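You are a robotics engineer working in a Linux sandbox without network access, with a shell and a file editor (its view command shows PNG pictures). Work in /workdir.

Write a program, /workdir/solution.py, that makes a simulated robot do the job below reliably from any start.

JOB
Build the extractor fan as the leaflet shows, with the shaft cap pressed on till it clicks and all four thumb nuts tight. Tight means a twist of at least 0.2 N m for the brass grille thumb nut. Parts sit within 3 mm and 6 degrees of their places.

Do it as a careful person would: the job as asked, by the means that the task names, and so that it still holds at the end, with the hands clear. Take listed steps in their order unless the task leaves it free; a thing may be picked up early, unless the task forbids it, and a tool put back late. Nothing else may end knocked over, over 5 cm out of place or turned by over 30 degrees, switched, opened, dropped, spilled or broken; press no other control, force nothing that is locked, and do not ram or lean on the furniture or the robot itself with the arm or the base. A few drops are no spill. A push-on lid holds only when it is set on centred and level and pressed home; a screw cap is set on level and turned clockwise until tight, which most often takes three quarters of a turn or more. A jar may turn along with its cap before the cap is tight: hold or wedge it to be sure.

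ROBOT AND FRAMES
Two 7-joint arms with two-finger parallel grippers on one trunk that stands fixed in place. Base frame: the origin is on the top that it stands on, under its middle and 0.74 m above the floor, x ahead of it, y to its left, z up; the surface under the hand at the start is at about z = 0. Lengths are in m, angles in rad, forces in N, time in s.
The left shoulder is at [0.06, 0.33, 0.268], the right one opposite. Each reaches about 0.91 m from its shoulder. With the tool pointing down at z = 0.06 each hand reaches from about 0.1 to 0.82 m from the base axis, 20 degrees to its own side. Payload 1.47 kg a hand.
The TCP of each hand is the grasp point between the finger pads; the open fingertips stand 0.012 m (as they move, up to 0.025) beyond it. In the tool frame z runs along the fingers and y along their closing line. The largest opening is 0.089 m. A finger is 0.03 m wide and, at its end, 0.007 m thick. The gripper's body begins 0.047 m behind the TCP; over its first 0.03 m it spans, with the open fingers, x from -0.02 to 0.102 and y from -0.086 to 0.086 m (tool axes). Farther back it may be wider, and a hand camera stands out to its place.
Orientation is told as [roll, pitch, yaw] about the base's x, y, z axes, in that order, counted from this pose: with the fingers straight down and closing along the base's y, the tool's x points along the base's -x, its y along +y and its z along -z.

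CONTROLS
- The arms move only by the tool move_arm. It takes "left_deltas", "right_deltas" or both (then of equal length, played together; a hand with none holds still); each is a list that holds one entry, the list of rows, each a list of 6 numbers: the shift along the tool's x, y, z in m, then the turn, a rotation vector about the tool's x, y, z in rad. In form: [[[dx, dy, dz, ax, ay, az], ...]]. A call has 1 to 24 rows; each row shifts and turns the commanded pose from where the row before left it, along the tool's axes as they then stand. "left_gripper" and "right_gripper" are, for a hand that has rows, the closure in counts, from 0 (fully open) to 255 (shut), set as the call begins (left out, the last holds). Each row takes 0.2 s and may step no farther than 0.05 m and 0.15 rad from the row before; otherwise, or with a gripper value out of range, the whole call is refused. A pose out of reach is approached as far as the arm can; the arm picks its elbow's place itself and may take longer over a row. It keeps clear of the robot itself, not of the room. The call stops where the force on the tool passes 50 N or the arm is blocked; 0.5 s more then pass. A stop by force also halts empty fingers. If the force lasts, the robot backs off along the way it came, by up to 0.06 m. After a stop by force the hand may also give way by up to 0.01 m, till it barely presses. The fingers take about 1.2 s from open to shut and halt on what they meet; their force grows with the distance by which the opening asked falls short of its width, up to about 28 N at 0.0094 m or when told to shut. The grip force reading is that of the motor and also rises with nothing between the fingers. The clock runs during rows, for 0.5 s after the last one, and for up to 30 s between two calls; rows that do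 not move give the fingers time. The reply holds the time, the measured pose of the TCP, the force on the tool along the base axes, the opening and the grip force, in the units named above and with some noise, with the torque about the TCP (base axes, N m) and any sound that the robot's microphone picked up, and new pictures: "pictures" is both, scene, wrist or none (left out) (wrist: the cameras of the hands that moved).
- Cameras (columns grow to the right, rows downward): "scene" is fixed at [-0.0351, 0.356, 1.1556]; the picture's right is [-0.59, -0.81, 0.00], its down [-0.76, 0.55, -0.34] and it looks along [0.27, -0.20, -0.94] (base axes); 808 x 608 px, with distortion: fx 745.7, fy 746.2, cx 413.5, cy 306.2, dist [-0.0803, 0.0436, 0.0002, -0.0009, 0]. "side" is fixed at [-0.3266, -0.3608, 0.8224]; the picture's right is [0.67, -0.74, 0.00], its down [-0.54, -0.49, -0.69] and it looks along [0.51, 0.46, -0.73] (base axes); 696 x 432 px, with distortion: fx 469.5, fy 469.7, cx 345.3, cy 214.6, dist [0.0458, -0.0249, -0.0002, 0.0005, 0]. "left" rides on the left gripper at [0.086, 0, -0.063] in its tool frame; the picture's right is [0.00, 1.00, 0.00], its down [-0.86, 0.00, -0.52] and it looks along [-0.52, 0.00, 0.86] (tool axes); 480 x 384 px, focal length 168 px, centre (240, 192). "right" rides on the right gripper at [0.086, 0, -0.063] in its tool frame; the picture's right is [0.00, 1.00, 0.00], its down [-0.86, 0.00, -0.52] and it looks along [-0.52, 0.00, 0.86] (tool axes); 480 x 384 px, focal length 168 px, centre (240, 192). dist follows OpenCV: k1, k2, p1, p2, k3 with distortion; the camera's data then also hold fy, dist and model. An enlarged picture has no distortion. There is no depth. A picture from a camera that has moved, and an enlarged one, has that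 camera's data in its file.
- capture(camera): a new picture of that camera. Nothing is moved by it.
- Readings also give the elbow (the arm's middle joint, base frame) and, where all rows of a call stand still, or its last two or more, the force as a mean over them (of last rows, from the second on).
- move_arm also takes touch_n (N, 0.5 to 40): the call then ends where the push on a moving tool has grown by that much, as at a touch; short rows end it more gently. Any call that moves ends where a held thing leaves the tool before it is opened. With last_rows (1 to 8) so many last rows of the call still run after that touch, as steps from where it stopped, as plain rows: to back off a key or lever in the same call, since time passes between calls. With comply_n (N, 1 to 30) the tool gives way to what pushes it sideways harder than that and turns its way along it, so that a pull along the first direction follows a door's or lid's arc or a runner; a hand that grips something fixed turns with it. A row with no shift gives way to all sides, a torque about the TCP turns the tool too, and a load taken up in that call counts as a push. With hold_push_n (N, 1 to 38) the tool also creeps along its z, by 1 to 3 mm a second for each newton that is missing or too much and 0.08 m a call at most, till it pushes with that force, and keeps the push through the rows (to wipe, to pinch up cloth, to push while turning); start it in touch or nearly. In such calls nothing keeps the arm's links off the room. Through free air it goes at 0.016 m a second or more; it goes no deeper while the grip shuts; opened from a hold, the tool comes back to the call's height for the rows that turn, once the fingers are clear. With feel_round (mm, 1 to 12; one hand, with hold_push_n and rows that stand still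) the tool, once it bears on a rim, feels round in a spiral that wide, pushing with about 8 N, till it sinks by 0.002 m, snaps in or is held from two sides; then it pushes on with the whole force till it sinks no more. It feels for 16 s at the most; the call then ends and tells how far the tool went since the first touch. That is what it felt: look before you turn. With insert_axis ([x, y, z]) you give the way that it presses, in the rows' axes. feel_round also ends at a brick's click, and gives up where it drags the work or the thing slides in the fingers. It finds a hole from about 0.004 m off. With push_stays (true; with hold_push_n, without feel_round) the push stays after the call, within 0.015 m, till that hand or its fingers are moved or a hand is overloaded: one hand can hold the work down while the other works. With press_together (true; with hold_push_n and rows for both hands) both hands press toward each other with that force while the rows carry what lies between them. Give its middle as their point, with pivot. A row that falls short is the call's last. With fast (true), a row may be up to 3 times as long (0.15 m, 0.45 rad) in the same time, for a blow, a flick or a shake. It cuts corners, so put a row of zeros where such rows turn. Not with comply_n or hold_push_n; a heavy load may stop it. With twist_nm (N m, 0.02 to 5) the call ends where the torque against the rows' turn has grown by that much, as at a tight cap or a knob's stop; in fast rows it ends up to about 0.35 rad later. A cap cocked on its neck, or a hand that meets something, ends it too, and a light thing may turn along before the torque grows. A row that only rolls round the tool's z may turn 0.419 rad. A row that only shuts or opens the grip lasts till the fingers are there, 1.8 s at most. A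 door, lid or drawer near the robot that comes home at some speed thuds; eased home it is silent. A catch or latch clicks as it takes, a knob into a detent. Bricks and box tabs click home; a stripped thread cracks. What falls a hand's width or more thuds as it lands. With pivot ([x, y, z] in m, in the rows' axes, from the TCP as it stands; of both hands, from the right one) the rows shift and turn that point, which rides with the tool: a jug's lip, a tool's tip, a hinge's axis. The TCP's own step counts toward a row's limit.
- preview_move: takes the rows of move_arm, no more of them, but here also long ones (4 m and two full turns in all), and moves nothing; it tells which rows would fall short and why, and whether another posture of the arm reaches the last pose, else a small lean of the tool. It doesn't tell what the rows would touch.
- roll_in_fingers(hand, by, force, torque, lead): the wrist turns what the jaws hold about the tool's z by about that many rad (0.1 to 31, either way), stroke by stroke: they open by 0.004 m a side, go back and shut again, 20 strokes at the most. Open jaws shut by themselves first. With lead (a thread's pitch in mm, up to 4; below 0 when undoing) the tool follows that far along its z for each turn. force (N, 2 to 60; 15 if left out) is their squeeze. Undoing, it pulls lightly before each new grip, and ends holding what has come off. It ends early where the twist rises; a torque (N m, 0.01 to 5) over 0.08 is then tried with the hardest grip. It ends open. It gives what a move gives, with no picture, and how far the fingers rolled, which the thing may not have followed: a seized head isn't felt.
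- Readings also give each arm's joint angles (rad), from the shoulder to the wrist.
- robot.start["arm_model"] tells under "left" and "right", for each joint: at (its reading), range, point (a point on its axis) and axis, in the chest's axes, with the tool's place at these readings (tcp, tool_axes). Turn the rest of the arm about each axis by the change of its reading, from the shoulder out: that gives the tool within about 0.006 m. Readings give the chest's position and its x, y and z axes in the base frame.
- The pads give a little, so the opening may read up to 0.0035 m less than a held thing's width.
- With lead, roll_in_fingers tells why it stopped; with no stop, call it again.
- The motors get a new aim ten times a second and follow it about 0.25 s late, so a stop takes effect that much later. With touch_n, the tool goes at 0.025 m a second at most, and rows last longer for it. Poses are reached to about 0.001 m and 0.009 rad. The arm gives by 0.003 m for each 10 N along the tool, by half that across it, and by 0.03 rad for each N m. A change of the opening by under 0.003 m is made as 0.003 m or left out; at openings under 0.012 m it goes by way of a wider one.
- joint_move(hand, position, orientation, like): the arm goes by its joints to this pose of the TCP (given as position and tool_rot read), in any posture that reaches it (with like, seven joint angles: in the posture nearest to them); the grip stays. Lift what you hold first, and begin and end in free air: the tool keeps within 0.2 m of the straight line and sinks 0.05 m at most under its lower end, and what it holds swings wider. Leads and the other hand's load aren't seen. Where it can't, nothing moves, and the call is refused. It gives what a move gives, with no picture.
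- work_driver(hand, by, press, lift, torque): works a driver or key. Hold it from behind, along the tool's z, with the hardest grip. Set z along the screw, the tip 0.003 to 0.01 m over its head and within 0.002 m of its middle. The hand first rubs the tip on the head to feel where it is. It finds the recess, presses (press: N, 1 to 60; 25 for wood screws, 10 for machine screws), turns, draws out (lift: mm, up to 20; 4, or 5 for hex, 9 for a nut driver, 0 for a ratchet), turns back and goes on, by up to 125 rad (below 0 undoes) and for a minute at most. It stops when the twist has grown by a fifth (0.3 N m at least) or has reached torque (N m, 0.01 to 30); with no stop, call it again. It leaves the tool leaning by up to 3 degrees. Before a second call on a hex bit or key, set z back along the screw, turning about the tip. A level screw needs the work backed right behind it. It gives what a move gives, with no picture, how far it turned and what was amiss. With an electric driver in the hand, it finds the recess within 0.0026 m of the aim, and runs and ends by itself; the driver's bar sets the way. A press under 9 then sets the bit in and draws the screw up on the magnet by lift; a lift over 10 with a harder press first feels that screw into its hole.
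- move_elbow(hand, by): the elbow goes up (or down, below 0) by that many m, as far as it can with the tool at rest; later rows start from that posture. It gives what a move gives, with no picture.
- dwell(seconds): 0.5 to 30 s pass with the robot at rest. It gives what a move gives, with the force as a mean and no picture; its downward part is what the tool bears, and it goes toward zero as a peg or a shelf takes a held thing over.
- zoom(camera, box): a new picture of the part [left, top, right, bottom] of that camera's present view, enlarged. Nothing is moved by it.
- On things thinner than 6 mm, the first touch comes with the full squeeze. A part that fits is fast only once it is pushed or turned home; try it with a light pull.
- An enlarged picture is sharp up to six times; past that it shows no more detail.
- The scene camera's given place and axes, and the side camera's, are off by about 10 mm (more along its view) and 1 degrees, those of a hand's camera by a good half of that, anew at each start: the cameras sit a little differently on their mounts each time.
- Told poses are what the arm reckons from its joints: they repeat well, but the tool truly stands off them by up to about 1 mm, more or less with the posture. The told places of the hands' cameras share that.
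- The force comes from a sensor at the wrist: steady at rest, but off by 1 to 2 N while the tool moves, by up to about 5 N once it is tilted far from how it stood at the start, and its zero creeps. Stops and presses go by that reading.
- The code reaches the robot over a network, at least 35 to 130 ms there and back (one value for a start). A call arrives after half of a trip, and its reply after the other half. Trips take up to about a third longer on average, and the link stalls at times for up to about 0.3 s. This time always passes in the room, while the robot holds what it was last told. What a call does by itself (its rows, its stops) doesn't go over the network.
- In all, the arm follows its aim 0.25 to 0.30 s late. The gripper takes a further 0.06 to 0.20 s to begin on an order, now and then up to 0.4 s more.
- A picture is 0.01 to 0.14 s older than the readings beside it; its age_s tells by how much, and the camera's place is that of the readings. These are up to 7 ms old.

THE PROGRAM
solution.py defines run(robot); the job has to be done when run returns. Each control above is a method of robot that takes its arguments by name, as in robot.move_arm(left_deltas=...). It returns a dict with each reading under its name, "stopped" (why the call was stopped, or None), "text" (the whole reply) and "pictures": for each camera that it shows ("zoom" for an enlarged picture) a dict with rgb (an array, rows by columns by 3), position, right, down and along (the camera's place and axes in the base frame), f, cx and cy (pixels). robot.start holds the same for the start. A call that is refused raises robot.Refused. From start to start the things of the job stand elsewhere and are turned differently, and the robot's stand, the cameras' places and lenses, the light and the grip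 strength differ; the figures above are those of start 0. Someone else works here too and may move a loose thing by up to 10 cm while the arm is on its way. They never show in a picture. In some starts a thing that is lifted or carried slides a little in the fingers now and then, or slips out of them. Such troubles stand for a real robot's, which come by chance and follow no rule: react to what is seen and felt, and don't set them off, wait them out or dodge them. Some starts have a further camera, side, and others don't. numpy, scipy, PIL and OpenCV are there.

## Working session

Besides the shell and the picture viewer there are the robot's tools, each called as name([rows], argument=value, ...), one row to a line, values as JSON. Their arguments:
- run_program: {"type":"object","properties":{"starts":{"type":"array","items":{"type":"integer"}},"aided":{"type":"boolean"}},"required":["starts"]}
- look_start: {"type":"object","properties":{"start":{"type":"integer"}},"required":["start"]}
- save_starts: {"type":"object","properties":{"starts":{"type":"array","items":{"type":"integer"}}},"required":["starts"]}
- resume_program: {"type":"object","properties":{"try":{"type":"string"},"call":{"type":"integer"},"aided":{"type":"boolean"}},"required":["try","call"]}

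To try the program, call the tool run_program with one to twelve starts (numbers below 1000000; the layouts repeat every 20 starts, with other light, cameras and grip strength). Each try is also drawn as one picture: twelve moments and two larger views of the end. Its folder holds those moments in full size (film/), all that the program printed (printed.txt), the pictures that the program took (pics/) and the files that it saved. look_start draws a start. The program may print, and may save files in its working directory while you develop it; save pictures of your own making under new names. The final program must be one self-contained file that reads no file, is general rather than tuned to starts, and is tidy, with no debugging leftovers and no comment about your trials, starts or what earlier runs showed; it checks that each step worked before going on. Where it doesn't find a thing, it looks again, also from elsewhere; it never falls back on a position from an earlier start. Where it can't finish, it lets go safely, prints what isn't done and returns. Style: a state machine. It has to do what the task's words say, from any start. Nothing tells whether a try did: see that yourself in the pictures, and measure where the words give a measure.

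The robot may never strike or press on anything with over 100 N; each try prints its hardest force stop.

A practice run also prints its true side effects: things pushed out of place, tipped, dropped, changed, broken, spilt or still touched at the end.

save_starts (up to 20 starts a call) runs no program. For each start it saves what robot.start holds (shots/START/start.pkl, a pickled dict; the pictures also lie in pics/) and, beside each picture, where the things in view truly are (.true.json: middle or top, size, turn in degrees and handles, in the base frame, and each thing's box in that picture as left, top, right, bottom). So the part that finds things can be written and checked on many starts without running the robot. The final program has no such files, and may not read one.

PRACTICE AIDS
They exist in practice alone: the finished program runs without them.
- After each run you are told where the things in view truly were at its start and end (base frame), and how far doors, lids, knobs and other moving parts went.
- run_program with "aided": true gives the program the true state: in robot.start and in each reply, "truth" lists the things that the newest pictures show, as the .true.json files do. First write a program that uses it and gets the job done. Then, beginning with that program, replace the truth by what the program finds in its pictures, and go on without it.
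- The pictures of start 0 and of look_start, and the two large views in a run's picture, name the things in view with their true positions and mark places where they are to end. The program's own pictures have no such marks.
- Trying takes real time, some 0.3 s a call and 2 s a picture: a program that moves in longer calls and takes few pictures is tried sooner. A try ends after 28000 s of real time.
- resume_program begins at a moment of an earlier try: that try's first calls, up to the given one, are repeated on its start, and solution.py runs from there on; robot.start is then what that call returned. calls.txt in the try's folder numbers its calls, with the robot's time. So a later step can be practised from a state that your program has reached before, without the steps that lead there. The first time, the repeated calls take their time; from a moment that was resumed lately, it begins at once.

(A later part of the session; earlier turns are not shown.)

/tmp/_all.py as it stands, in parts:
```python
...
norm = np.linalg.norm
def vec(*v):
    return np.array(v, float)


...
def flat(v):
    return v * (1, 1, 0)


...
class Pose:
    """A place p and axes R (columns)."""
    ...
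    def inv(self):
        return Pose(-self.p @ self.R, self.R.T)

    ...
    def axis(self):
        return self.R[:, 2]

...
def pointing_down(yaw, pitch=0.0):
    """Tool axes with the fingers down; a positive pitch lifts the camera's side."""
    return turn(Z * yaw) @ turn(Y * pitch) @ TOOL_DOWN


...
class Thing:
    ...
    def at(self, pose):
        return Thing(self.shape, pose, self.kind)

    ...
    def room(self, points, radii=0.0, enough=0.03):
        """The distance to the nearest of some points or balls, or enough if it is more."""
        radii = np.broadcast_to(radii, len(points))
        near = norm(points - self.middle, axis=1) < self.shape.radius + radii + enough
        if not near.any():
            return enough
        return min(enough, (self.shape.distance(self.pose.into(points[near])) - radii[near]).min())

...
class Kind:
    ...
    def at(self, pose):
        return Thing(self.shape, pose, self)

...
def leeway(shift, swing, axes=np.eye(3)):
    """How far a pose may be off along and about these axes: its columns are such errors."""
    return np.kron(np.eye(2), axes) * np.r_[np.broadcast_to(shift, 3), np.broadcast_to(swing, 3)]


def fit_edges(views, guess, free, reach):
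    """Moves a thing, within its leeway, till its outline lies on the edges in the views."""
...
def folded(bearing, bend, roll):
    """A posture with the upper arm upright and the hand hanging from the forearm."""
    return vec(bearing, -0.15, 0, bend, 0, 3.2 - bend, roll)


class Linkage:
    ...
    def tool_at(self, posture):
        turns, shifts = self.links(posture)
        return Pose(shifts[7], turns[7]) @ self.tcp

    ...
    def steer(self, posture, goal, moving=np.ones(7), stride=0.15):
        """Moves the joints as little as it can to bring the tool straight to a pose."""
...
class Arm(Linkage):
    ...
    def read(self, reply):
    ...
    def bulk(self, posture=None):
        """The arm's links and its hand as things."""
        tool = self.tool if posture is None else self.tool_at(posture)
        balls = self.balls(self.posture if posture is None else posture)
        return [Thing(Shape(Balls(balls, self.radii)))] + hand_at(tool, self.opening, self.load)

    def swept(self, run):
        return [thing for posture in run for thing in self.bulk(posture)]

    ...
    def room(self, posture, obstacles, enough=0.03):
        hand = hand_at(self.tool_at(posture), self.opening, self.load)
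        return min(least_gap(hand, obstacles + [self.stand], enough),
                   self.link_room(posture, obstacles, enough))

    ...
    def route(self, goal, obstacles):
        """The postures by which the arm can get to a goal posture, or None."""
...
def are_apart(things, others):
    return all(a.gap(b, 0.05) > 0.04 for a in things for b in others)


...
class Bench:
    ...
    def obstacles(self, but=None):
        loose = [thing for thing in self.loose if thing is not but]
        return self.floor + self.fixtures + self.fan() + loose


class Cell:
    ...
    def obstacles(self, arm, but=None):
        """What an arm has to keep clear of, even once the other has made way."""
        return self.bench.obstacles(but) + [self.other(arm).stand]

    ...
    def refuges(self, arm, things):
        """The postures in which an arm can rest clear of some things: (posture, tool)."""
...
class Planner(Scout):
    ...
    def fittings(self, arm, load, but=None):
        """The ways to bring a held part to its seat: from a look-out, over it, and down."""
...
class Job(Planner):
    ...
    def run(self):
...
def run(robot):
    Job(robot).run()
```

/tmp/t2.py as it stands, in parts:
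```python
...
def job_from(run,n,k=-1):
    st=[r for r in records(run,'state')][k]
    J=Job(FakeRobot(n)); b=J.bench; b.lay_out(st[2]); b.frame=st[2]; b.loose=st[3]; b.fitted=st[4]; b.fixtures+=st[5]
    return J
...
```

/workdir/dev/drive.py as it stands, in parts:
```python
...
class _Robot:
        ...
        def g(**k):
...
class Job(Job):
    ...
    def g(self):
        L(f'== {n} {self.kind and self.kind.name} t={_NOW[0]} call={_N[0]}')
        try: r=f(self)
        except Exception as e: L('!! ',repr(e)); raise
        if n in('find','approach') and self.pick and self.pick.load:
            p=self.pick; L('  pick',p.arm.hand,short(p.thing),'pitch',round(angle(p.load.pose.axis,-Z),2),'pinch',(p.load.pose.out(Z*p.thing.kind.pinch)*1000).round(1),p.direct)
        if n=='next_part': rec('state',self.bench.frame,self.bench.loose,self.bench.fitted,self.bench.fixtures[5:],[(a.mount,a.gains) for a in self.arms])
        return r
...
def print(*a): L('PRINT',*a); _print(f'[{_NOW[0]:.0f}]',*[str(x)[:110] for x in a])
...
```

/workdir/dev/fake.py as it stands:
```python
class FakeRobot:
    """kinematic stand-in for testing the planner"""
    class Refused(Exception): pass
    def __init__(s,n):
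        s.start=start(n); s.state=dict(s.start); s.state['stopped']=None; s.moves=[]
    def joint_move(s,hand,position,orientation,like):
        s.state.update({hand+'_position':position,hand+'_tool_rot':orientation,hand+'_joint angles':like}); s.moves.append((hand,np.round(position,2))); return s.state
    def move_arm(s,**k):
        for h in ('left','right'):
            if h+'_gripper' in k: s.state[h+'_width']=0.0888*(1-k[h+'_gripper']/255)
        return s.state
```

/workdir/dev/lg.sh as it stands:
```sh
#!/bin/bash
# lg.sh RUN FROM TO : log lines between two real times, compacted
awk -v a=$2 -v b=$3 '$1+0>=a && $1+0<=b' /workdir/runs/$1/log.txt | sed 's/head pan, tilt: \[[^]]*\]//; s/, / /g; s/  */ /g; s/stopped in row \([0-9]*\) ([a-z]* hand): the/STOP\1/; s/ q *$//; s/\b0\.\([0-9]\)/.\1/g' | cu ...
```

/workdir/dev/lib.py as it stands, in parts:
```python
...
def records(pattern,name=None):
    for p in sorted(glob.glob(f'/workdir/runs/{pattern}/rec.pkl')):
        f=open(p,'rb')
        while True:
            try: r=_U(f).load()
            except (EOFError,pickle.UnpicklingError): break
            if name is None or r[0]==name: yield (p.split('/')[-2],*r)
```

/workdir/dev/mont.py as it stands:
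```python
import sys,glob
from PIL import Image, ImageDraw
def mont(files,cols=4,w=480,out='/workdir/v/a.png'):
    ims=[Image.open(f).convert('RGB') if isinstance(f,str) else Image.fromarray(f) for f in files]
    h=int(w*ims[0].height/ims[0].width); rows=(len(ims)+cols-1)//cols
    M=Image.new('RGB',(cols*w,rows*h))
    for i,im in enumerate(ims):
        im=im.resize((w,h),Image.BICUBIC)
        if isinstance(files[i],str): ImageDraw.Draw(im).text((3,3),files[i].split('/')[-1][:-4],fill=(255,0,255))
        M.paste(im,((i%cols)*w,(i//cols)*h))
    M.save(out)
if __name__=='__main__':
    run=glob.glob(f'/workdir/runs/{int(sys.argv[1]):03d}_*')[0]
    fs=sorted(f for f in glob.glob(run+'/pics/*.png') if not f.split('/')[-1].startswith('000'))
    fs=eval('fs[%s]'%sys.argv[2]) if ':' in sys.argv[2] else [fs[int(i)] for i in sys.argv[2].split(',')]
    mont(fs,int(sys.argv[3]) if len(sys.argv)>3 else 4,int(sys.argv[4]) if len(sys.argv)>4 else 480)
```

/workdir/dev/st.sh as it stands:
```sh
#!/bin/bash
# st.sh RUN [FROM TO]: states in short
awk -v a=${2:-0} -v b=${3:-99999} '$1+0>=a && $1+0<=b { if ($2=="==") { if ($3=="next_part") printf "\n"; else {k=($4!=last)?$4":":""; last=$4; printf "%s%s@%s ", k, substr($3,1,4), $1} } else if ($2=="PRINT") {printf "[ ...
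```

View /workdir/v/a.png

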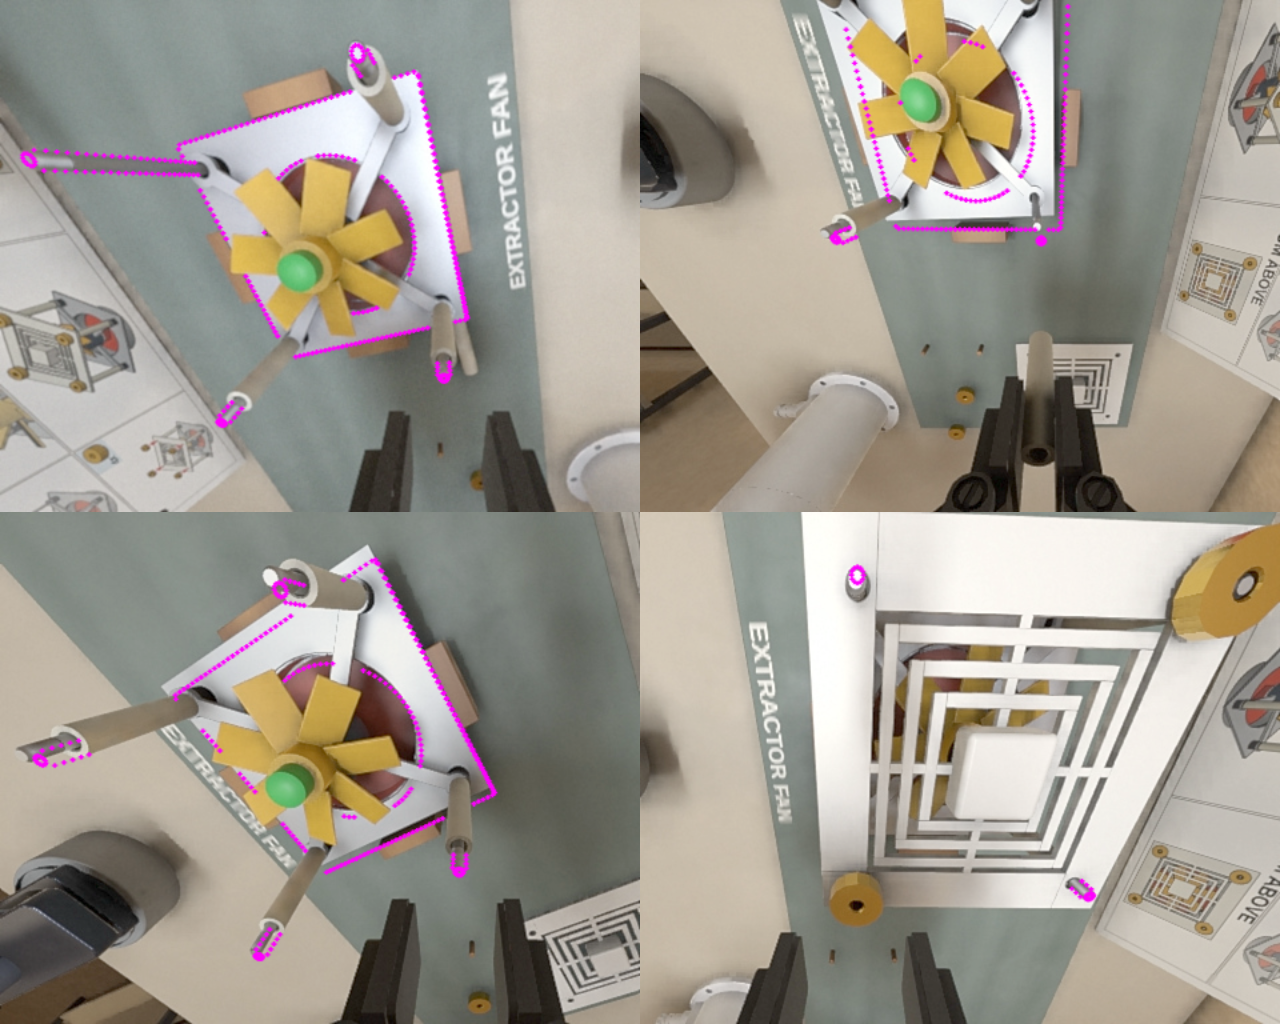

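```bash
cd /workdir; dev/lg.sh 024_start1013 7630 7780 175 | grep -v "fit_held" | head -90
```

```text
 7632 #1498 2112.0 mo r [.2259 .0728 .167] [.032 .002 -.15] F [-.1 1.1 -1.3] T .31 w .0241
 7632 twist right .0800 -> .3100
 7636 #1499 2113.2 mo r [.2259 .0728 .1669] [.032 .002 -.159] F [-1.1 .4 -1.2] T .0 w .0337
 7637 #1500 2114.2 mo r [.2255 .0729 .2163] [.033 .002 -.161] F [-.6 .8 -1.0] T .0 w .0337
 7637 == check nut t=2114.2 call=1500
 7638 fit see_on_fan nut[.2279 .0732 .1358] t0.00 y-.02 s0.45 moved [ 2.5 2. -.1] no truth
 7638 see_on_fan right (nut[.2254 .0712 .136 ] t0.00 y-.02) -> None
 7639 #1502 2115.9 jo r [.2254 .0715 .273] [.0 .002 .522] F [-.6 .5 -1.5] T .0 w .0337 q [1.1 -.1 .0 2.1 .0 1.2 -2.5]
 7640 fit see_on_fan nut[.2258 .0735 .1378] t0.01 y-.02 s0.38 moved [.5 2.3 1.8] no truth
 7640 see_on_fan right (nut[.2254 .0712 .136 ] t0.00 y-.02) -> None
 7646 #1504 2122.8 jo r [.2255 .0712 .2728] [-.003 -.002 1.569] F [-.9 .6 -1.4] T .0 w .0337 q [1.1 -.1 .1 2.1 .0 1.2 2.7]
 7646 fit see_on_fan nut[.2248 .0727 .1358] t0.01 y-.02 s0.46 moved [-.7 1.4 -.1] no truth
 7646 see_on_fan right (nut[.2254 .0712 .136 ] t0.00 y-.02) -> None
 7646 == next_part nut t=2122.8 call=1505
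 7646 == find nut t=2122.8 call=1505
 7653 #1506 2127.7 mo r [.2254 .0713 .2729] [-.003 -.002 1.569] F [-.9 .7 -1.4] T -.01 w .0366
 7655 #1507 2129.8 jo r [.3373 -.2167 .2976] [.093 -.007 1.895] F [-1.0 .5 -1.3] T .01 w .0366 q [.6 -.6 -.2 2.3 -.1 1.5 1.7]
 7657 #1508 2131.7 jo r [.2264 -.3985 .2596] [-.003 -.297 2.354] F [-.8 .3 -1.0] T -.01 w .0366 q [.2 -.9 -.5 2.6 -.2 1.7 .7]
 7658 #1509 2133.0 jo r [.2272 -.3982 .1345] [.003 -.302 2.355] F [-1.0 .4 -1.1] T -.01 w .0366 q [.2 -.9 -.7 2.9 -.3 1.3 .7]
 7658 pick right nut[ .2061 -.3771 .009 ] t0.00 y0.00 pitch .3 pinch [ 6. -0. 19.9] True
 7658 == approach nut t=2133.0 call=1509
 7659 refit right nut[ .2061 -.3771 .009 ] t0.00 y0.00 -> nut[ .207 -.3759 .009 ] t0.00 y0.00
 7662 pick right nut[ .207 -.3759 .009 ] t0.00 y0.00 pitch .3 pinch [ 6. 0. 19.9] True
 7662 == grip nut t=2133.0 call=1511
 7665 #1512 2136.8 mo r [.2278 -.3967 .1345] [-.005 -.297 2.356] F [-.9 .5 -1.1] T -.01 w .0366
 7668 #1513 2140.4 mo r [.2117 -.3811 .0622] [.003 -.302 2.354] F [-.7 .8 -.8] T .01 w .0366
 7668 fit grip nut[ .2068 -.3759 .0097] t0.00 y0.00 s0.96 moved [-.2 -0. .7] no truth
 7670 #1515 2142.1 mo r [.2076 -.3759 .0396] [.0 -.292 2.356] F [-.8 .6 -1.2] T .0 w .0366
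 7670 touch right P[ .2069 -.3759 .0394] -> .0000
 7675 #1516 2143.5 mo r [.2075 -.376 .0395] [.0 -.292 2.356] F [-.8 .5 -1.2] T .0 w .0237
 7679 #1517 2145.1 mo r [.2067 -.3763 .2107] [.002 -.292 2.356] F [-.6 .7 -1.3] T .01 w .0237
 7679 in hand True [ .3 -.5 -.4] [-0. .1 .2] no truth
 7679 == fit nut t=2145.1 call=1518
 7685 #1519 2148.0 jo r [.3048 -.015 .2091] [-.003 -.302 2.328] F [-.9 .6 -1.7] T .0 w .0237 q [.8 -.2 .0 2.4 .4 1.0 1.4]
 7685 in hand True [-.1 -.1 -.5] [-0. 0. .1] no truth
 7686 fit fit_from grille[.2812 .0112 .1339] t0.00 y-.03 s0.51 moved [-.3 -.2 .9] no truth
 7686 fit fit_from grille[.2815 .0117 .1343] t0.00 y-.01 s0.51 moved [1.2 1.2 1.3] no truth
 7686 fit fit_from thing[.2813 .0106 .0103] t0.00 y-.02 s0.63 moved [-.2 -1.1 0. ] 
 7689 #1522 2150.2 mo r [.3376 -.048 .2109] [-.002 -.302 2.328] F [-1.2 1.0 -1.2] T -.01 w .0237
 7689 in hand True [ .2 -.2 -.1] [ .1 .1 -.3] no truth
 7690 fit fit_from grille[.2809 .0096 .1341] t0.00 y-.02 s0.52 moved [-.4 -1. 1.1] no truth
 7690 fit fit_from grille[.2811 .012 .1343] t0.00 y-.02 s0.56 moved [.8 1.6 1.3] no truth
 7690 fit fit_from thing[.2814 .0121 .0103] t0.00 y-.02 s0.54 moved [.3 0. 0. ] 
 7693 #1524 2152.2 mo r [.3377 -.0477 .1893] [-.002 -.302 2.328] F [-.8 .6 -1.2] T .0 w .0237
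 7693 touch right P[ .3378 -.0475 .1893] -> .0000
 7695 #1525 2153.0 mo r [.3375 -.0473 .1854] [.007 -.306 2.327] F [-1.0 .5 -1.4] T .0 w .0237
 7695 touch right P[ .3378 -.0475 .1853] -> .0000
 7696 #1526 2153.8 mo r [.3387 -.0472 .182] [.002 -.304 2.326] F [-.5 .6 -1.1] T .02 w .0237
 7696 touch right P[ .3378 -.0475 .1823] -> .0000
 7701 #1527 2154.8 mo r [.3383 -.0461 .1742] [-.003 -.304 2.33] F [-1.0 3.4 -.9] T .0 w .0237
 7701 touch right P[ .3387 -.0472 .1733] -> .0000
 7701 in hand True [-.3 .1 .4] [ .4 -.9 -1.9] no truth
 7706 #1529 2156.1 mo r [.3385 -.0473 .1742] [-.003 -.304 2.33] F [-.8 .6 -.7] T .01 w .0366
 7707 #1530 2157.2 mo r [.3381 -.0474 .2154] [-.002 -.306 2.328] F [-1.0 .7 -1.4] T .0 w .0366
 7707 == check nut t=2157.2 call=1530
 7707 fit see_on_fan nut[ .339 -.0456 .1367] t0.03 y0.00 s0.55 moved [ .8 1.2 -2.6] no truth
 7707 fit see_on_fan nut[ .3385 -.0449 .145 ] t0.02 y0.00 s0.92 moved [ .1 1.9 -.3] no truth
 7708 fit fit_from grille[.2814 .0113 .135 ] t0.00 y-.02 s0.62 moved [-0. -.8 2. ] no truth
 7708 fit fit_from grille[.2791 .0127 .1303] t0.00 y-.02 s0.57 moved [-1.2 2.2 -2.7] no truth
 7708 fit fit_from thing[.2815 .0111 .011 ] t0.00 y-.02 s0.56 moved [ .1 -.2 0. ] 
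 7708 see_on_fan right (nut[ .3383 -.0469 .1393] t0.00 y0.00 nut[ .3383 -.0469 .1453] t0.00 y0.00) -> nut[ .3385 -.0449 .145 ] t0.02 y0.00
 7708 PRINT CHECK: the nut sits askew
 7708 == find nut t=2157.2 call=1532
 7710 #1533 2159.1 jo r [.338 -.0468 .2739] [-.019 -.016 2.358] F [-.6 .5 -1.2] T -.01 w .0366 q [.8 -.3 -.0 2.2 .0 1.2 1.6]
 7710 pick right nut[ .3385 -.0449 .145 ] t0.02 y0.00 pitch .0 pinch [ 0. 0. 19.9] True
 7710 == approach nut t=2159.1 call=1533
 7712 refit right nut[ .3385 -.0449 .145 ] t0.02 y0.00 -> nut[ .3379 -.0449 .1437] t0.03 y0.00
 7712 pick right nut[ .3379 -.0449 .1437] t0.03 y0.00 pitch .0 pinch [ 0. 0. 19.9] True
 7712 == grip nut t=2159.1 call=1535
 7713 #1536 2161.1 mo r [.3372 -.0491 .2723] [-.021 -.019 2.298] F [-.7 .5 -.9] T -.01 w .0366
 7716 #1537 2164.7 mo r [.3377 -.0471 .1973] [-.019 -.019 2.298] F [-.7 .5 -.8] T -.01 w .0366
 7717 fit grip nut[ .338 -.0447 .144 ] t0.03 y0.00 s0.92 moved [.1 .3 .3] no truth
 7718 #1539 2166.4 mo r [.3383 -.0456 .1726] [-.019 -.019 2.298] F [-.8 .4 -.9] T -.01 w .0366
 7718 touch right P[ .3379 -.0455 .1729] -> .0000
 7725 #1540 2167.8 mo r [.3382 -.046 .1734] [-.018 -.019 2.299] F [-2.2 -.8 -1.1] T -.02 w .0237
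 7732 #1541 2168.6 mo r [.3352 -.0458 .2043] [-.016 -.017 2.306] F [-4.0 3.7 -15.4] T -.02 w .0237
 7738 #1542 2169.4 mo r [.3344 -.0451 .2096] [-.014 -.017 2.306] F [-3.7 3.8 -15.1] T -.03 w .0237
 7739 in hand True [ 2.3 -.5 1.2] [ .3 15.3 -1.9] no truth
 7739 == fit nut t=2169.4 call=1543
 7752 #1544 2171.3 jo r [.3158 -.0146 .2211] [.0 -.26 2.245] F [2.1 -2.0 5.4] T -.02 w .0237 q [.8 -.2 -.0 2.3 .3 1.0 1.5]
 7753 in hand True [ 4.4 -.3 -1.9] [-.1 27.6 .7] no truth
 7759 fit fit_from grille[.2818 .0108 .133 ] t0.00 y-.01 s0.32 moved [ .4 -.3 0. ] no truth
 7759 fit fit_from grille[.2799 .0105 .1326] t0.00 y0.01 s0.30 moved [-.3 0. -.4] no truth
 7759 !! Setback('the nut has slid in the fingers')
 7759 PRINT FIT: the nut has slid in the fingers
 7759 == recover nut t=2171.3 call=1546
 7760 in hand True [ .1 -0. 0. ] [ 0. -.2 0. ] no truth
 7760 == set_down nut t=2171.3 call=1547
 7776 #1548 2174.1 jo r [.4034 -.1357 .1705] [.005 -.417 2.112] F [.3 -2.2 -2.3] T -.04 w .0 q [.3 -.1 .0 2.3 .5 1.1 1.1] stopped (right hand): the held thing left the tool; t
 7776 !! Setback('the right arm was stopped on its way: stopped (right hand): the held thing left the tool; the commanded pose is now the measured one')
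```

```bash
cd /workdir; dev/st.sh 024_start1006 0 9000 700 | tail -2; T=$(grep -n "no way to put" runs/024_start1006/log.txt | head -1 | awk '{print $2}'); echo $T; dev/lg.sh 024_start1006 $((T-120)) $((T+25)) 200 | grep -v fit_held | tail -40
```

```text
find@3192 appr@3208 grip@3210 fit@3221 set_@3235 [SET_DOWN: there is no way to put the nut down] reco@3262 set_@3304 [SET_DOWN: there is no way to put the nut down] reco@3333 set_@3369 [SET_DOWN: there is no way to put the nut down] reco@3394 set_@3427 [SET_DOWN: there is no way to put the nut down] reco@3453 set_@3485 [SET_DOWN: there is no way to put the nut down] reco@3513 set_@3549 [SET_DOWN: there is no way to put the nut down] reco@3576 set_@3615 [SET_DOWN: there is no way to put the nut down] reco@3644 set_@3685 [SET_DOWN: there is no way to put the nut down] reco@3714 set_@3751 [SET_DOWN: there is no way to put the nut down] reco@3779 set_@3813 [SET_DOWN: there is no way to put the n

3262
 3178 #846 1202.6 mo l [.2203 .1672 .1684] [-.01 .004 -2.684] F [-1.6 2.8 .1] T .12 w .0236
 3178 twist left .0800 -> .1200
 3185 #847 1203.9 mo l [.2205 .1674 .1684] [-.011 .003 -2.757] F [-1.8 2.7 .2] T .34 w .024
 3185 twist left .0800 -> .3400
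 3190 #848 1205.1 mo l [.2216 .1663 .1686] [-.001 .007 -2.767] F [.0 .1 .1] T .03 w .034
 3191 #849 1206.2 mo l [.2213 .1665 .2168] [-.005 .007 -2.766] F [.5 .0 -.2] T .02 w .034
 3191 == check nut t=1206.2 call=849
 3191 fit see_on_fan nut[.2209 .1679 .1377] t0.00 y-.01 s0.89 moved [-.2 1.3 -.2] no truth
 3192 fit fit_from grille[.2783 .1097 .1329] t0.00 y-.02 s0.86 moved [-.5 1.4 -.1] no truth
 3192 fit fit_from grille[.2783 .1097 .1329] t0.00 y-.02 s0.86 moved [-1. -.1 -.1] no truth
 3192 fit fit_from thing[.2785 .1093 .0089] t0.00 y-.01 s0.93 moved [ .2 -.5 0. ] 
 3192 see_on_fan left (nut[.2211 .1666 .1378] t0.00 y-.01) -> nut[.2209 .1679 .1377] t0.00 y-.01
 3192 == next_part nut t=1206.2 call=851
 3192 == find nut t=1206.2 call=851
 3194 #852 1208.3 mo l [.2213 .1664 .2165] [-.007 .005 -2.766] F [.4 .3 .1] T .02 w .0372
 3197 #853 1211.7 jo r [.4579 -.1021 .6521] [.407 -.696 -.068] F [1.1 1.5 -.4] T -.06 w .034 q [.5 -.3 -.0 1.5 .0 1.2 -2.7]
 3199 #854 1214.7 jo r [.1037 -.0819 .6462] [.04 -.082 .955] F [-.2 .5 -.3] T -.02 w .034 q [1.4 -.2 .0 .8 .0 2.4 -2.7]
 3202 #855 1217.5 jo l [.3944 .0487 .4447] [.068 .061 -3.042] F [.1 .1 -.4] T .02 w .0372 q [.7 -.2 .0 1.6 .0 1.6 .8]
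 3203 #856 1219.2 jo l [.3848 -.0262 .3102] [-.204 -.096 2.129] F [.1 -.2 .0] T .04 w .0372 q [.8 .1 .1 1.7 -.2 1.4 -.0]
 3205 #857 1221.0 jo l [.3265 -.0872 .1913] [.013 -.307 .892] F [.2 -.1 .0] T .04 w .0372 q [.5 .3 .7 1.9 -.5 1.3 -.9]
 3206 #858 1222.9 jo l [.216 -.1405 .1187] [.162 -.114 -.363] F [.1 .0 -.3] T .03 w .0372 q [.4 .5 1.0 2.0 -.7 1.1 -1.7]
 3208 #859 1224.7 jo l [.0734 -.1802 .1272] [.0 -.152 -1.574] F [.1 .1 .0] T .02 w .0372 q [.3 .7 1.4 2.1 -.9 .9 -2.6]
 3208 pick left nut[ .0736 -.1979 0. ] t0.00 y0.00 pitch .15 pinch [-0. 0. 19.9] True
 3208 == approach nut t=1224.7 call=859
 3209 refit left nut[ .0736 -.1979 0. ] t0.00 y0.00 -> nut[ .0743 -.1989 0. ] t0.00 y0.00
 3210 pick left nut[ .0743 -.1989 0. ] t0.00 y0.00 pitch .3 pinch [ 6. 0. 19.9] True
 3210 == grip nut t=1224.7 call=861
 3211 #862 1226.7 mo l [.0818 -.1704 .1264] [.003 -.298 -1.829] F [.2 .1 .1] T .02 w .0372
 3214 #863 1230.3 mo l [.0763 -.1911 .0528] [-.002 -.298 -1.832] F [.3 .5 -.2] T .02 w .0372
 3215 fit grip nut[ .0747 -.1985 .0002] t0.00 y0.00 s0.94 moved [.4 .4 .2] no truth
 3217 #865 1232.1 mo l [.0752 -.1988 .0302] [-.003 -.298 -1.831] F [.3 .0 .1] T .01 w .0372
 3217 touch left P[ .0747 -.1985 .03 ] -> .0000
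 3219 #866 1233.6 mo l [.0748 -.1986 .0302] [-.003 -.298 -1.831] F [.3 .2 .2] T .02 w .0252
 3221 #867 1235.2 mo l [.074 -.1985 .2108] [-.003 -.297 -1.833] F [.2 .3 -.5] T .02 w .0252
 3221 in hand True [-.1 -.3 -.6] [-0. .2 .1] no truth
 3221 == fit nut t=1235.2 call=868
 3235 == set_down nut t=1235.2 call=868
 3262 !! Setback('there is no way to put the nut down')
 3262 PRINT SET_DOWN: there is no way to put the nut down
 3262 == recover nut t=1235.2 call=868
```

```bash
cd /workdir; cat /tmp/t2.py | head -40; grep -B6 -A3 "REFUSED.*farther" runs/024_start1017/log.txt | cut -c1-220
```

```text
exec(open('/workdir/dev/lib.py').read())
exec(open('/workdir/dev/fake.py').read())
def job_from(run,n,k=-1):
    st=[r for r in records(run,'state')][k]
    J=Job(FakeRobot(n)); b=J.bench; b.lay_out(st[2]); b.frame=st[2]; b.loose=st[3]; b.fitted=st[4]; b.fixtures+=st[5]
    return J
if __name__=='__main__':
  for run,n,kind,pose in (('021_start62',2,NUT,None),('021_start72',12,GROMMET,None),('021_start68',8,GROMMET,None)):
    J=job_from(run,n); b=J.bench
    t=[r[3].thing for r in records(run,'recognise') if r[3] and r[2][1] is kind and r[3].thing.foot<0.02][-1] if n!=8 else b.lying(kind)[0]
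    b.loose=[x for x in b.loose if x.kind is not kind]+[t]
    print(run,b.frame.p,b.frame.yaw,t.pose.p,t.pose.axis,'rel',b.frame.into(t.middle),'way_out',b.way_out(t))
    t0=time.time(); p=next(J.picks([t]),None); print(time.time()-t0,p and (p.arm.hand,p.tools[1].p,p.tools[1].axis))
 3044     #849 1109.0 mo r [0.222, 0.2195, 0.1707] [0.003, 0.0, 1.033] F [0.5, 0.1, 0.7] T 0.0 w 0.0337 q 
 3044   roll right -5.7500 0.0340 [0.2226 0.2187 0.1682] -> -5.7612
 3082     #850 1115.2 mo r [0.2222, 0.2176, 0.1698] [0.005, -0.003, 1.56] F [-0.8, -2.8, 5.5] T 0.04 w 0.0235 q 
 3082   roll right 5.7500 0.0000 [0.2226 0.2187 0.1673] 0.4100 -> 5.7562
 3091     #851 1119.7 mo r [0.2227, 0.2191, 0.166] [0.002, 0.003, 0.831] F [1.3, 0.6, 0.5] T 0.0 w 0.0341 q 
 3091   roll right -5.5500 0.0340 [0.2226 0.2187 0.1682] -> -5.5542
 3092     REFUSED move_arm row 2 steps farther than a row can; nothing moved {'twist_nm': 0.1, 'right_gripper': 255}
 3092 !!  Refused('row 2 steps farther than a row can; nothing moved')
 3092 PRINT SCREW: row 2 steps farther than a row can; nothing moved
 3092 == recover nut t=1119.7 call=852
```

```bash
cd /workdir; python3 - <<'E'
import re,glob,numpy as np
out=[]
for f in glob.glob('runs/02[1-4]_*/log.txt'):
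    P=[]
    for l in open(f):
        m=re.match(r'\s*\d+\s+#\d+ \S+ \w\w \w \[([^\]]*)\]',l)
        if m: P.append(np.array(eval(m.group(1))))
        m=re.match(r'\s*\d+\s+roll \w+ (\S+) (\S+) \[([^\]]*)\] (\S+)',l)
        if m:
            by=float(m.group(1)); end=np.array(m.group(3).split(),float); step=0.41 if m.group(4)=='->' else float(m.group(4))
            n=1+int(abs(by)/step)
            if abs(by)/n>0.15: out.append((np.linalg.norm(end-P[-2])/n*1000,by,n))
out.sort(); print(len(out),np.round(out[-8:],2))
E
```

```text
1974 [[ 1.05  0.68  2.  ]
 [ 1.06  0.43  2.  ]
 [ 1.1   0.17  1.  ]
 [ 1.1  -0.35  1.  ]
 [ 1.15  0.41  2.  ]
 [ 1.45  0.41  1.  ]
 [ 1.51 -0.35  1.  ]
 [ 1.68 -0.35  1.  ]]
```

```bash
cd /workdir; cat dev/fake.py | head -50; cat > /tmp/t5.py <<'E'
__name__='x'
exec(open('/tmp/t2.py').read())
J=job_from('024_start1006',6); b=J.bench
L_,R_=J.arms
r=[r for r in records('024_start1006','fit_held')][-1]
held,tool=r[3],r[2][2]
L_.posture=L_.steer(vec(.3,.7,1.4,2.1,-.9,.9,-2.6),Pose(flat(tool.p)+Z*0.127,tool.R)); L_.posture=L_.steer(L_.posture,tool); L_.tool=tool; L_.opening=0.0252; L_.load=held.at(tool.inv()@held.pose)
R_.posture=vec(1.4,-.2,0,.8,0,2.4,-2.7); R_.tool=R_.tool_at(R_.posture); R_.opening=.034
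b.loose=[]
print(L_.posture,R_.tool.p)
obs=J.obstacles(L_)
print('room',L_.room(L_.posture,obs),L_.room(L_.posture,obs+R_.bulk()), 'R room',R_.room(R_.posture,J.obstacles(R_)+L_.bulk()))
for p in itertools.islice(J.fittings(L_,L_.load),4):
    sw=L_.swept(p.run)
    print(p.run[0],'apart',are_apart(sw,R_.bulk()),'route',L_.route(p.run[0],obs+R_.bulk()) is not None,'alone',L_.route(p.run[0],obs) is not None,'refuges',len(list(J.refuges(R_,sw))))
print([ (p.round(1), L_.route(p,obs+R_.bulk()) is not None) for p,t in itertools.islice(J.refuges(L_,R_.bulk()),5)])
print([ (p.round(1), R_.route(p,J.obstacles(R_)+L_.bulk()) is not None) for p,t in itertools.islice(J.refuges(R_,sw),8)])
E
python3 /tmp/t5.py
```

```text
class FakeRobot:
    """kinematic stand-in for testing the planner"""
    class Refused(Exception): pass
    def __init__(s,n):
        s.start=start(n); s.state=dict(s.start); s.state['stopped']=None; s.moves=[]
    def joint_move(s,hand,position,orientation,like):
        s.state.update({hand+'_position':position,hand+'_tool_rot':orientation,hand+'_joint angles':like}); s.moves.append((hand,np.round(position,2))); return s.state
    def move_arm(s,**k):
        for h in ('left','right'):
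            if h+'_gripper' in k: s.state[h+'_width']=0.0888*(1-k[h+'_gripper']/255)
        return s.state
[ 0.0916  0.7174  1.6374  2.0827 -0.8475  0.9436 -2.8754] [ 0.0996 -0.1004  0.6584]
room 0.03 0.03 R room 0.03
[ 0.7763 -0.2478  0.      2.405   0.346   0.8673  1.8618] apart True route False alone False refuges 26
[ 0.7911 -0.2642  0.      2.4535  0.2324  0.7055  2.4513] apart True route False alone False refuges 26
[ 0.7593 -0.2192  0.      2.3437  0.3456  1.0557  1.3536] apart True route False alone False refuges 25
[ 0.0698 -0.3506  0.7     2.462   0.3721  0.6794  2.8563] apart True route False alone False refuges 25
[(array([-0.3, -0.2,  0. ,  1.5,  0. ,  1.7, -2.9]), False), (array([-0.3, -0.2,  0. ,  1.5,  0. ,  1.7, -2. ]), False), (array([-0.3, -0.2,  0. ,  0.8,  0. ,  2.4, -2.9]), False), (array([ 0. , -0.2,  0. ,  1.5,  0. ,  1.7, -2.9]), False), (array([-0.3, -0.2,  0. ,  0.8,  0. ,  2.4, -2. ]), False)]
[(array([-0.3, -0.2,  0. ,  0.8,  0. ,  2.4, -2.7]), False), (array([-0.3, -0.2,  0. ,  0.8,  0. ,  2.4, -2. ]), False), (array([-0.3, -0.2,  0. ,  1.5,  0. ,  1.7, -2.7]), False), (array([ 0. , -0.2,  0. ,  0.8,  0. ,  2.4, -2.7]), False), (array([-0.3, -0.2,  0. ,  1.5,  0. ,  1.7, -2. ]), False), (array([ 0. , -0.2,  0. ,  0.8,  0. ,  2.4, -2. ]), False), (array([ 0. , -0.2,  0. ,  1.5,  0. ,  1.7, -2.7]), False), (array([ 0.4, -0.2,  0. ,  0.8,  0. ,  2.4, -2.7]), False)]
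```

```bash
cd /workdir; cat >> /tmp/t5.py <<'E'
a=L_; goal=next(J.fittings(L_,L_.load)).run[0]
here=a.posture
hover=a.steer(vec(.3,.7,1.4,2.1,-.9,.9,-2.6),Pose(vec(.0734,-.1802,.1272),pointing_down(0)@np.eye(3)) if 0 else a.tool_at(vec(.3,.7,1.4,2.1,-.9,.9,-2.6)))
def prof(p,q):
    s,e=a.tool_at(p).p,a.tool_at(q).p
    return [(round(a.room(p+t*(q-p),obs),3), round(norm(a.tool_at(p+t*(q-p)).p-s-t*(e-s)),2), round(a.tool_at(p+t*(q-p)).p[2]-min(s[2],e[2]),2)) for t in np.linspace(0,1,9)]
np.set_printoptions(legacy='1.25')
print(prof(here,hover)); print(prof(hover,folded(.7,1.6,.8))); print(prof(here,folded(.7,1.6,here[6]))); print(prof(here,folded(.7,1.6,goal[6])));print(prof(here,goal))
E
python3 /tmp/t5.py | tail -5
```

```text
[(0.03, 0.0, 0.08), (0.03, 0.0, 0.07), (0.03, 0.0, 0.06), (0.03, 0.0, 0.05), (0.03, 0.0, 0.04), (0.03, 0.0, 0.03), (0.03, 0.0, 0.02), (0.03, 0.0, 0.01), (0.03, 0.0, 0.0)]
[(0.03, 0.0, 0.0), (0.03, 0.07, -0.02), (0.03, 0.11, -0.01), (0.03, 0.13, 0.02), (0.03, 0.14, 0.06), (0.03, 0.12, 0.11), (0.03, 0.09, 0.18), (0.03, 0.05, 0.24), (0.03, 0.0, 0.31)]
[(0.03, 0.0, 0.0), (0.03, 0.07, -0.04), (0.03, 0.12, -0.06), (0.03, 0.15, -0.04), (0.03, 0.15, -0.01), (0.03, 0.13, 0.04), (0.03, 0.1, 0.1), (0.03, 0.05, 0.16), (0.03, 0.0, 0.23)]
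[(0.03, 0.0, 0.0), (0.03, 0.07, -0.04), (0.03, 0.12, -0.06), (0.03, 0.15, -0.04), (0.03, 0.15, -0.01), (0.03, 0.13, 0.04), (0.03, 0.1, 0.1), (0.03, 0.05, 0.16), (0.03, 0.0, 0.23)]
[(0.03, 0.0, 0.01), (0.03, 0.07, -0.06), (0.03, 0.11, -0.1), (0.03, 0.13, -0.12), (0.03, 0.13, -0.12), (0.03, 0.11, -0.1), (0.016, 0.08, -0.08), (0.02, 0.04, -0.04), (0.03, 0.0, 0.0)]
```

```bash
cd /workdir; python3 - <<'E'
import re,glob,numpy as np,collections
D=collections.defaultdict(list)
for f in glob.glob('runs/02[2-4]_*/log.txt'):
    if '1013' in f: continue
    grp=[];state=''
    for l in open(f):
        m=re.match(r'\s*\d+ == (\w+) (\w+)',l)
        if m: state=m.group(1)+' '+m.group(2)
        m=re.match(r'\s*\d+\s+fit fit_from (\w+)\[.* s(\d\.\d+)',l)
        if m:
            grp.append((m.group(1),float(m.group(2))))
            if len(grp)==2: D[state,grp[0][0]].append((max(g[1] for g in grp),f[5:18]))
            if len(grp)==3 or len(grp)==2 and (grp[0][0]=='thing' or max(g[1] for g in grp)<=0.5): grp=[]
        else: grp=[]
for k,v in sorted(D.items()):
    v.sort(); print(k,len(v),[x[0] for x in v[:5]],v[0][1],np.median([x[0] for x in v]))
E
grep -n "def leeway" -A12 src/30_vision.py; grep -n "def fit_edges" -A42 src/30_vision.py
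```

```text
('check cap', 'thing') 40 [0.86, 0.86, 0.86, 0.87, 0.87] 022_start84/l 0.9
('check flap', 'thing') 23 [0.88, 0.89, 0.9, 0.9, 0.9] 024_start1010 0.91
('check grille', 'thing') 22 [0.89, 0.91, 0.92, 0.92, 0.92] 022_start84/l 0.945
('check grommet', 'thing') 92 [0.8, 0.81, 0.81, 0.82, 0.83] 022_start84/l 0.87
('check impeller', 'thing') 45 [0.78, 0.86, 0.86, 0.87, 0.87] 022_start89/l 0.9
('check motor', 'thing') 23 [0.78, 0.81, 0.89, 0.89, 0.89] 024_start1010 0.91
('check nut', 'grille') 183 [0.66, 0.73, 0.74, 0.75, 0.75] 022_start89/l 0.87
('check sleeve', 'thing') 93 [0.78, 0.79, 0.79, 0.8, 0.81] 024_start1008 0.87
('fit cap', 'thing') 52 [0.79, 0.81, 0.85, 0.86, 0.86] 022_start86/l 0.9
('fit flap', 'thing') 46 [0.85, 0.89, 0.9, 0.9, 0.9] 022_start84/l 0.92
('fit grille', 'thing') 46 [0.84, 0.89, 0.9, 0.91, 0.91] 024_start1010 0.93
('fit grommet', 'thing') 192 [0.7, 0.74, 0.76, 0.77, 0.77] 024_start1015 0.88
('fit impeller', 'thing') 46 [0.84, 0.86, 0.86, 0.87, 0.87] 024_start1019 0.9
('fit motor', 'thing') 46 [0.82, 0.86, 0.87, 0.87, 0.87] 024_start1003 0.9
('fit nut', 'grille') 183 [0.7, 0.71, 0.71, 0.72, 0.73] 024_start1014 0.83
('fit sleeve', 'thing') 186 [0.79, 0.82, 0.83, 0.83, 0.83] 024_start1010 0.9
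103:def leeway(shift, swing, axes=np.eye(3)):
104-    """How far a pose may be off along and about these axes: its columns are such errors."""
105-    return np.kron(np.eye(2), axes) * np.r_[np.broadcast_to(shift, 3), np.broadcast_to(swing, 3)]
106-
107-
108-def fit_edges(views, guess, free, reach):
109-    """Moves a thing, within its leeway, till its outline lies on the edges in the views."""
110-    x, thing, pivot = np.zeros(6), guess, guess.middle
111-    for reach in np.r_[np.geomspace(reach, 0.0006, 6), 0.0005]:
112-        rows, offsets, weights, scales = [], [], [], []
113-        for view in views:
114-            points, tangents = view.outline(thing)
115-            if len(points) < 4:
108:def fit_edges(views, guess, free, reach):
109-    """Moves a thing, within its leeway, till its outline lies on the edges in the views."""
110-    x, thing, pivot = np.zeros(6), guess, guess.middle
111-    for reach in np.r_[np.geomspace(reach, 0.0006, 6), 0.0005]:
112-        rows, offsets, weights, scales = [], [], [], []
113-        for view in views:
114-            points, tangents = view.outline(thing)
115-            if len(points) < 4:
116-                continue
117-            across, offset, clearness = view.find_edges(points, tangents, reach)
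118-            pixel = view.pixel(pivot)
119-            rows.append(np.hstack([across, np.cross(points - thing.middle, across)]) @ free)
120-            offsets.append(offset)
121-            noise = np.hypot(0.5 * pixel, 0.0001 + reach / 8)
122-            weights.append(clearness * min(1, 60 / len(points)) / noise ** 2)
123-            scales.append(np.full(len(points), max(reach / 3, 0.7 * pixel)))
124-        if not rows:
125-            return Fit(guess, 0.0, free @ free.T)
126-        J, offset, weight, scale = map(np.concatenate, (rows, offsets, weights, scales))
127-        step = np.zeros(6)
128-        for strictness in (0.3, 1, 1, 1):
129-            w = weight / (1 + ((offset - J @ step) / scale) ** 2) ** strictness
130-            spread = np.linalg.inv(J.T @ (J * w[:, None]) + np.eye(6))
131-            step = spread @ (J.T @ (w * offset) - x)
132-        x += step
133-        twist = free @ x
134-        thing = guess.at(guess.pose.turned(twist[3:], pivot).shifted(twist[:3]))
135-    return Fit(thing, edge_marks(views, thing).mean(), free @ spread @ free.T)
136-
137-
138-def edge_marks(views, thing):
139-    """For each point of a thing's outline, from 0 to 1, how well it lies on a clear edge."""
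140-    marks = [np.zeros(1)]
141-    for view in views:
142-        points, tangents = view.outline(thing)
143-        if len(points) >= 4:
144-            near = np.hypot(0.00035, 0.9 * view.pixel(thing.middle))
145-            _, offset, clearness = view.find_edges(points, tangents, 1.5 * near)
146-            marks.append(np.sqrt(clearness) * np.exp(-0.5 * (offset / near) ** 2))
147-    return np.concatenate(marks)
148-
149-
150-def find_frame(view):
```

```bash
cd /workdir; cat > /tmp/t6.py <<'E'
exec(open('dev/lib.py').read())
rs=[r for r in records('024_start1013','fit_from')]
for i in list(range(76,len(rs),5)):
    _,_,(views,guess,free,reach),r=rs[i]
    if reach<0.001: continue
    out=[]
    for rc in (0.005,0.012):
        f=fit_edges(views,guess,leeway((0.006,0.006,0.003),0.04),rc)
        f=fit_edges(views,f.thing,leeway(0.002,0.015),0.002)
        out.append(f'{f.score:.2f} {((f.thing.pose.p-guess.pose.p)*1000).round(1)} {f.thing.pose.axis[:2].round(3)} {f.thing.pose.yaw:.3f}')
    print(i,len(views),guess.kind and guess.kind.name,round(r.score,2),' | '.join(out))
E
python3 /tmp/t6.py
```

```text
76 1 None 0.3 0.35 [-5.  -0.7 -0. ] [ 0.036 -0.014] -0.006 | 0.80 [-8.7 10.2  3.1] [ 0.038 -0.04 ] 0.028
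81 2 None 0.34 0.39 [-1.9 -1.8 -2.1] [-0.007  0.025] 0.020 | 0.74 [-8.5 10.4  3.4] [ 0.038 -0.039] 0.030
86 2 None 0.36 0.44 [ 1.6 -1.8 -1.5] [-0.026  0.027] 0.009 | 0.78 [-6.2 10.   3.3] [ 0.037 -0.038] 0.008
91 2 None 0.41 0.48 [ 1.4 -1.7 -1.3] [-0.022  0.022] 0.006 | 0.79 [-6.5  9.8  3.7] [ 0.039 -0.037] 0.016
96 2 None 0.37 0.47 [-4.1 -0.8  0.3] [ 0.05  -0.004] -0.019 | 0.76 [-6.  10.   2.7] [ 0.037 -0.039] 0.026
101 2 None 0.4 0.50 [-1.5  0.4  2.9] [0.042 0.008] -0.024 | 0.75 [-0.9  9.9  3.6] [ 0.036 -0.036] -0.025
106 2 None 0.54 0.82 [0.7 6.6 2.2] [ 0.001 -0.036] -0.006 | 0.82 [0.7 6.6 2.2] [ 0.001 -0.036] -0.006
111 2 None 0.53 0.62 [ 0.6 -0.4 -0.5] [0.    0.021] -0.006 | 0.81 [0.7 7.2 1.9] [ 0.001 -0.036] -0.006
116 2 None 0.59 0.88 [0.1 6.6 2.3] [ 0.001 -0.036] -0.006 | 0.88 [0.1 6.6 2.3] [ 0.001 -0.036] -0.006
121 1 None 0.54 0.58 [0.8 0.7 3.7] [-0.006 -0.   ] -0.009 | 0.90 [0.8 5.5 2.8] [ 0.    -0.032] -0.008
126 1 grille 0.69 0.79 [1.7 2.1 2.4] [-0.    -0.033] -0.004 | 0.79 [1.7 2.1 2.4] [-0.    -0.033] -0.004
136 2 grille 0.75 0.83 [0.4 2.3 2.2] [ 0.004 -0.03 ] -0.022 | 0.83 [0.4 2.3 2.2] [ 0.004 -0.03 ] -0.022
141 2 grille 0.8 0.91 [-0.3 -0.1  2.2] [-0.007 -0.034] -0.020 | 0.91 [-0.3 -0.1  2.2] [-0.007 -0.034] -0.020
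151 1 grille 0.85 0.90 [0.9 2.5 1.2] [-0.011 -0.028] -0.035 | 0.90 [0.9 2.5 1.2] [-0.011 -0.028] -0.035
156 2 grille 0.76 0.80 [ 0.4  0.6 -0.1] [-0.014 -0.022] -0.033 | 0.80 [ 0.4  0.6 -0.1] [-0.014 -0.022] -0.033
166 2 grille 0.57 0.63 [-4.1  3.9 -5. ] [0.051 0.02 ] -0.007 | 0.68 [-5.4  5.8 -7.1] [0.062 0.052] 0.006
171 1 grille 0.36 0.39 [-0.8 -0.4  0.5] [-0.022 -0.003] 0.024 | 0.41 [ 0.7 -1.3  0.4] [-0.051  0.027] 0.053
```

```bash
cd /workdir; cp -r src /tmp/src_024; cat src/00_head.py; sed -n 1,75p src/10_geometry.py; cat dev/ed.py
```

```text
"""Builds the extractor fan that the leaflet shows.

The hand cameras are calibrated on the fan's frame, the bench is searched for the parts, and a
state machine (class Job) then picks, fits and checks them one by one in the leaflet's order.
Lengths are in m, angles in rad, forces in N. A part's origin is the middle of its underside.
"""

import copy
import enum
import functools
import heapq
import itertools
from collections import namedtuple
from dataclasses import dataclass

import cv2
import numpy as np
from numpy.lib.stride_tricks import sliding_window_view
from scipy.optimize import least_squares
from scipy.spatial.distance import cdist
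from scipy.spatial.transform import Rotation
# ---------------------------------------------------------------- geometry

X, Y, Z = np.eye(3)
TOOL_DOWN = np.diag([-1.0, 1.0, -1.0])
norm = np.linalg.norm


def vec(*v):
    return np.array(v, float)


def unit(v):
    return v / np.maximum(norm(v, axis=-1, keepdims=True), 1e-12)


def flat(v):
    return v * (1, 1, 0)


def heading(a):
    return vec(np.cos(a), np.sin(a), 0)


def angle(a, b):
    return float(np.arccos(np.clip(unit(a) @ unit(b), -1, 1)))


def wrap(a, period=2 * np.pi):
    return (a + period / 2) % period - period / 2


def around(count):
    return np.arange(count) * 2 * np.pi / count


def turn(v):
    """The rotation matrix of a rotation vector."""
    return cv2.Rodrigues(np.asarray(v, float))[0]


def turn_of(R):
    """The rotation vector of a rotation matrix."""
    return Rotation.from_matrix(R).as_rotvec()


def tipping(a, b):
    """The rotation vector of the shortest turn from direction a to direction b."""
    axis = np.cross(a, b)
    if norm(axis) < 1e-9:
        axis = np.cross(a, X if abs(a[0]) < 0.9 else Y)
    return unit(axis) * angle(a, b)


class Pose:
    """A place p and axes R (columns)."""

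    def __init__(self, p=(0, 0, 0), R=np.eye(3)):
        self.p, self.R = np.array(p, float), np.array(R, float)

    def __matmul__(self, other):
        return Pose(self.out(other.p), self.R @ other.R)

    def inv(self):
        return Pose(-self.p @ self.R, self.R.T)

    def out(self, points):
        return np.asarray(points, float) @ self.R.T + self.p

    def into(self, points):
        return (np.asarray(points, float) - self.p) @ self.R

    def shifted(self, d):
        return Pose(self.p + d, self.R)

    def turned(self, v, about=None):
def sub(f,a,b,n=1):
    f='/workdir/src/'+f if not f.startswith('/') else f
    s=open(f).read(); assert s.count(a)>=1,(f,a); assert n!=1 or s.count(a)==1,('many',f,a); open(f,'w').write(s.replace(a,b))
def block(f,a,b,new):
    f='/workdir/src/'+f; s=open(f).read(); i=s.index(a); j=s.index(b,i+1) if b else len(s); open(f,'w').write(s[:i]+new+s[j:])
```

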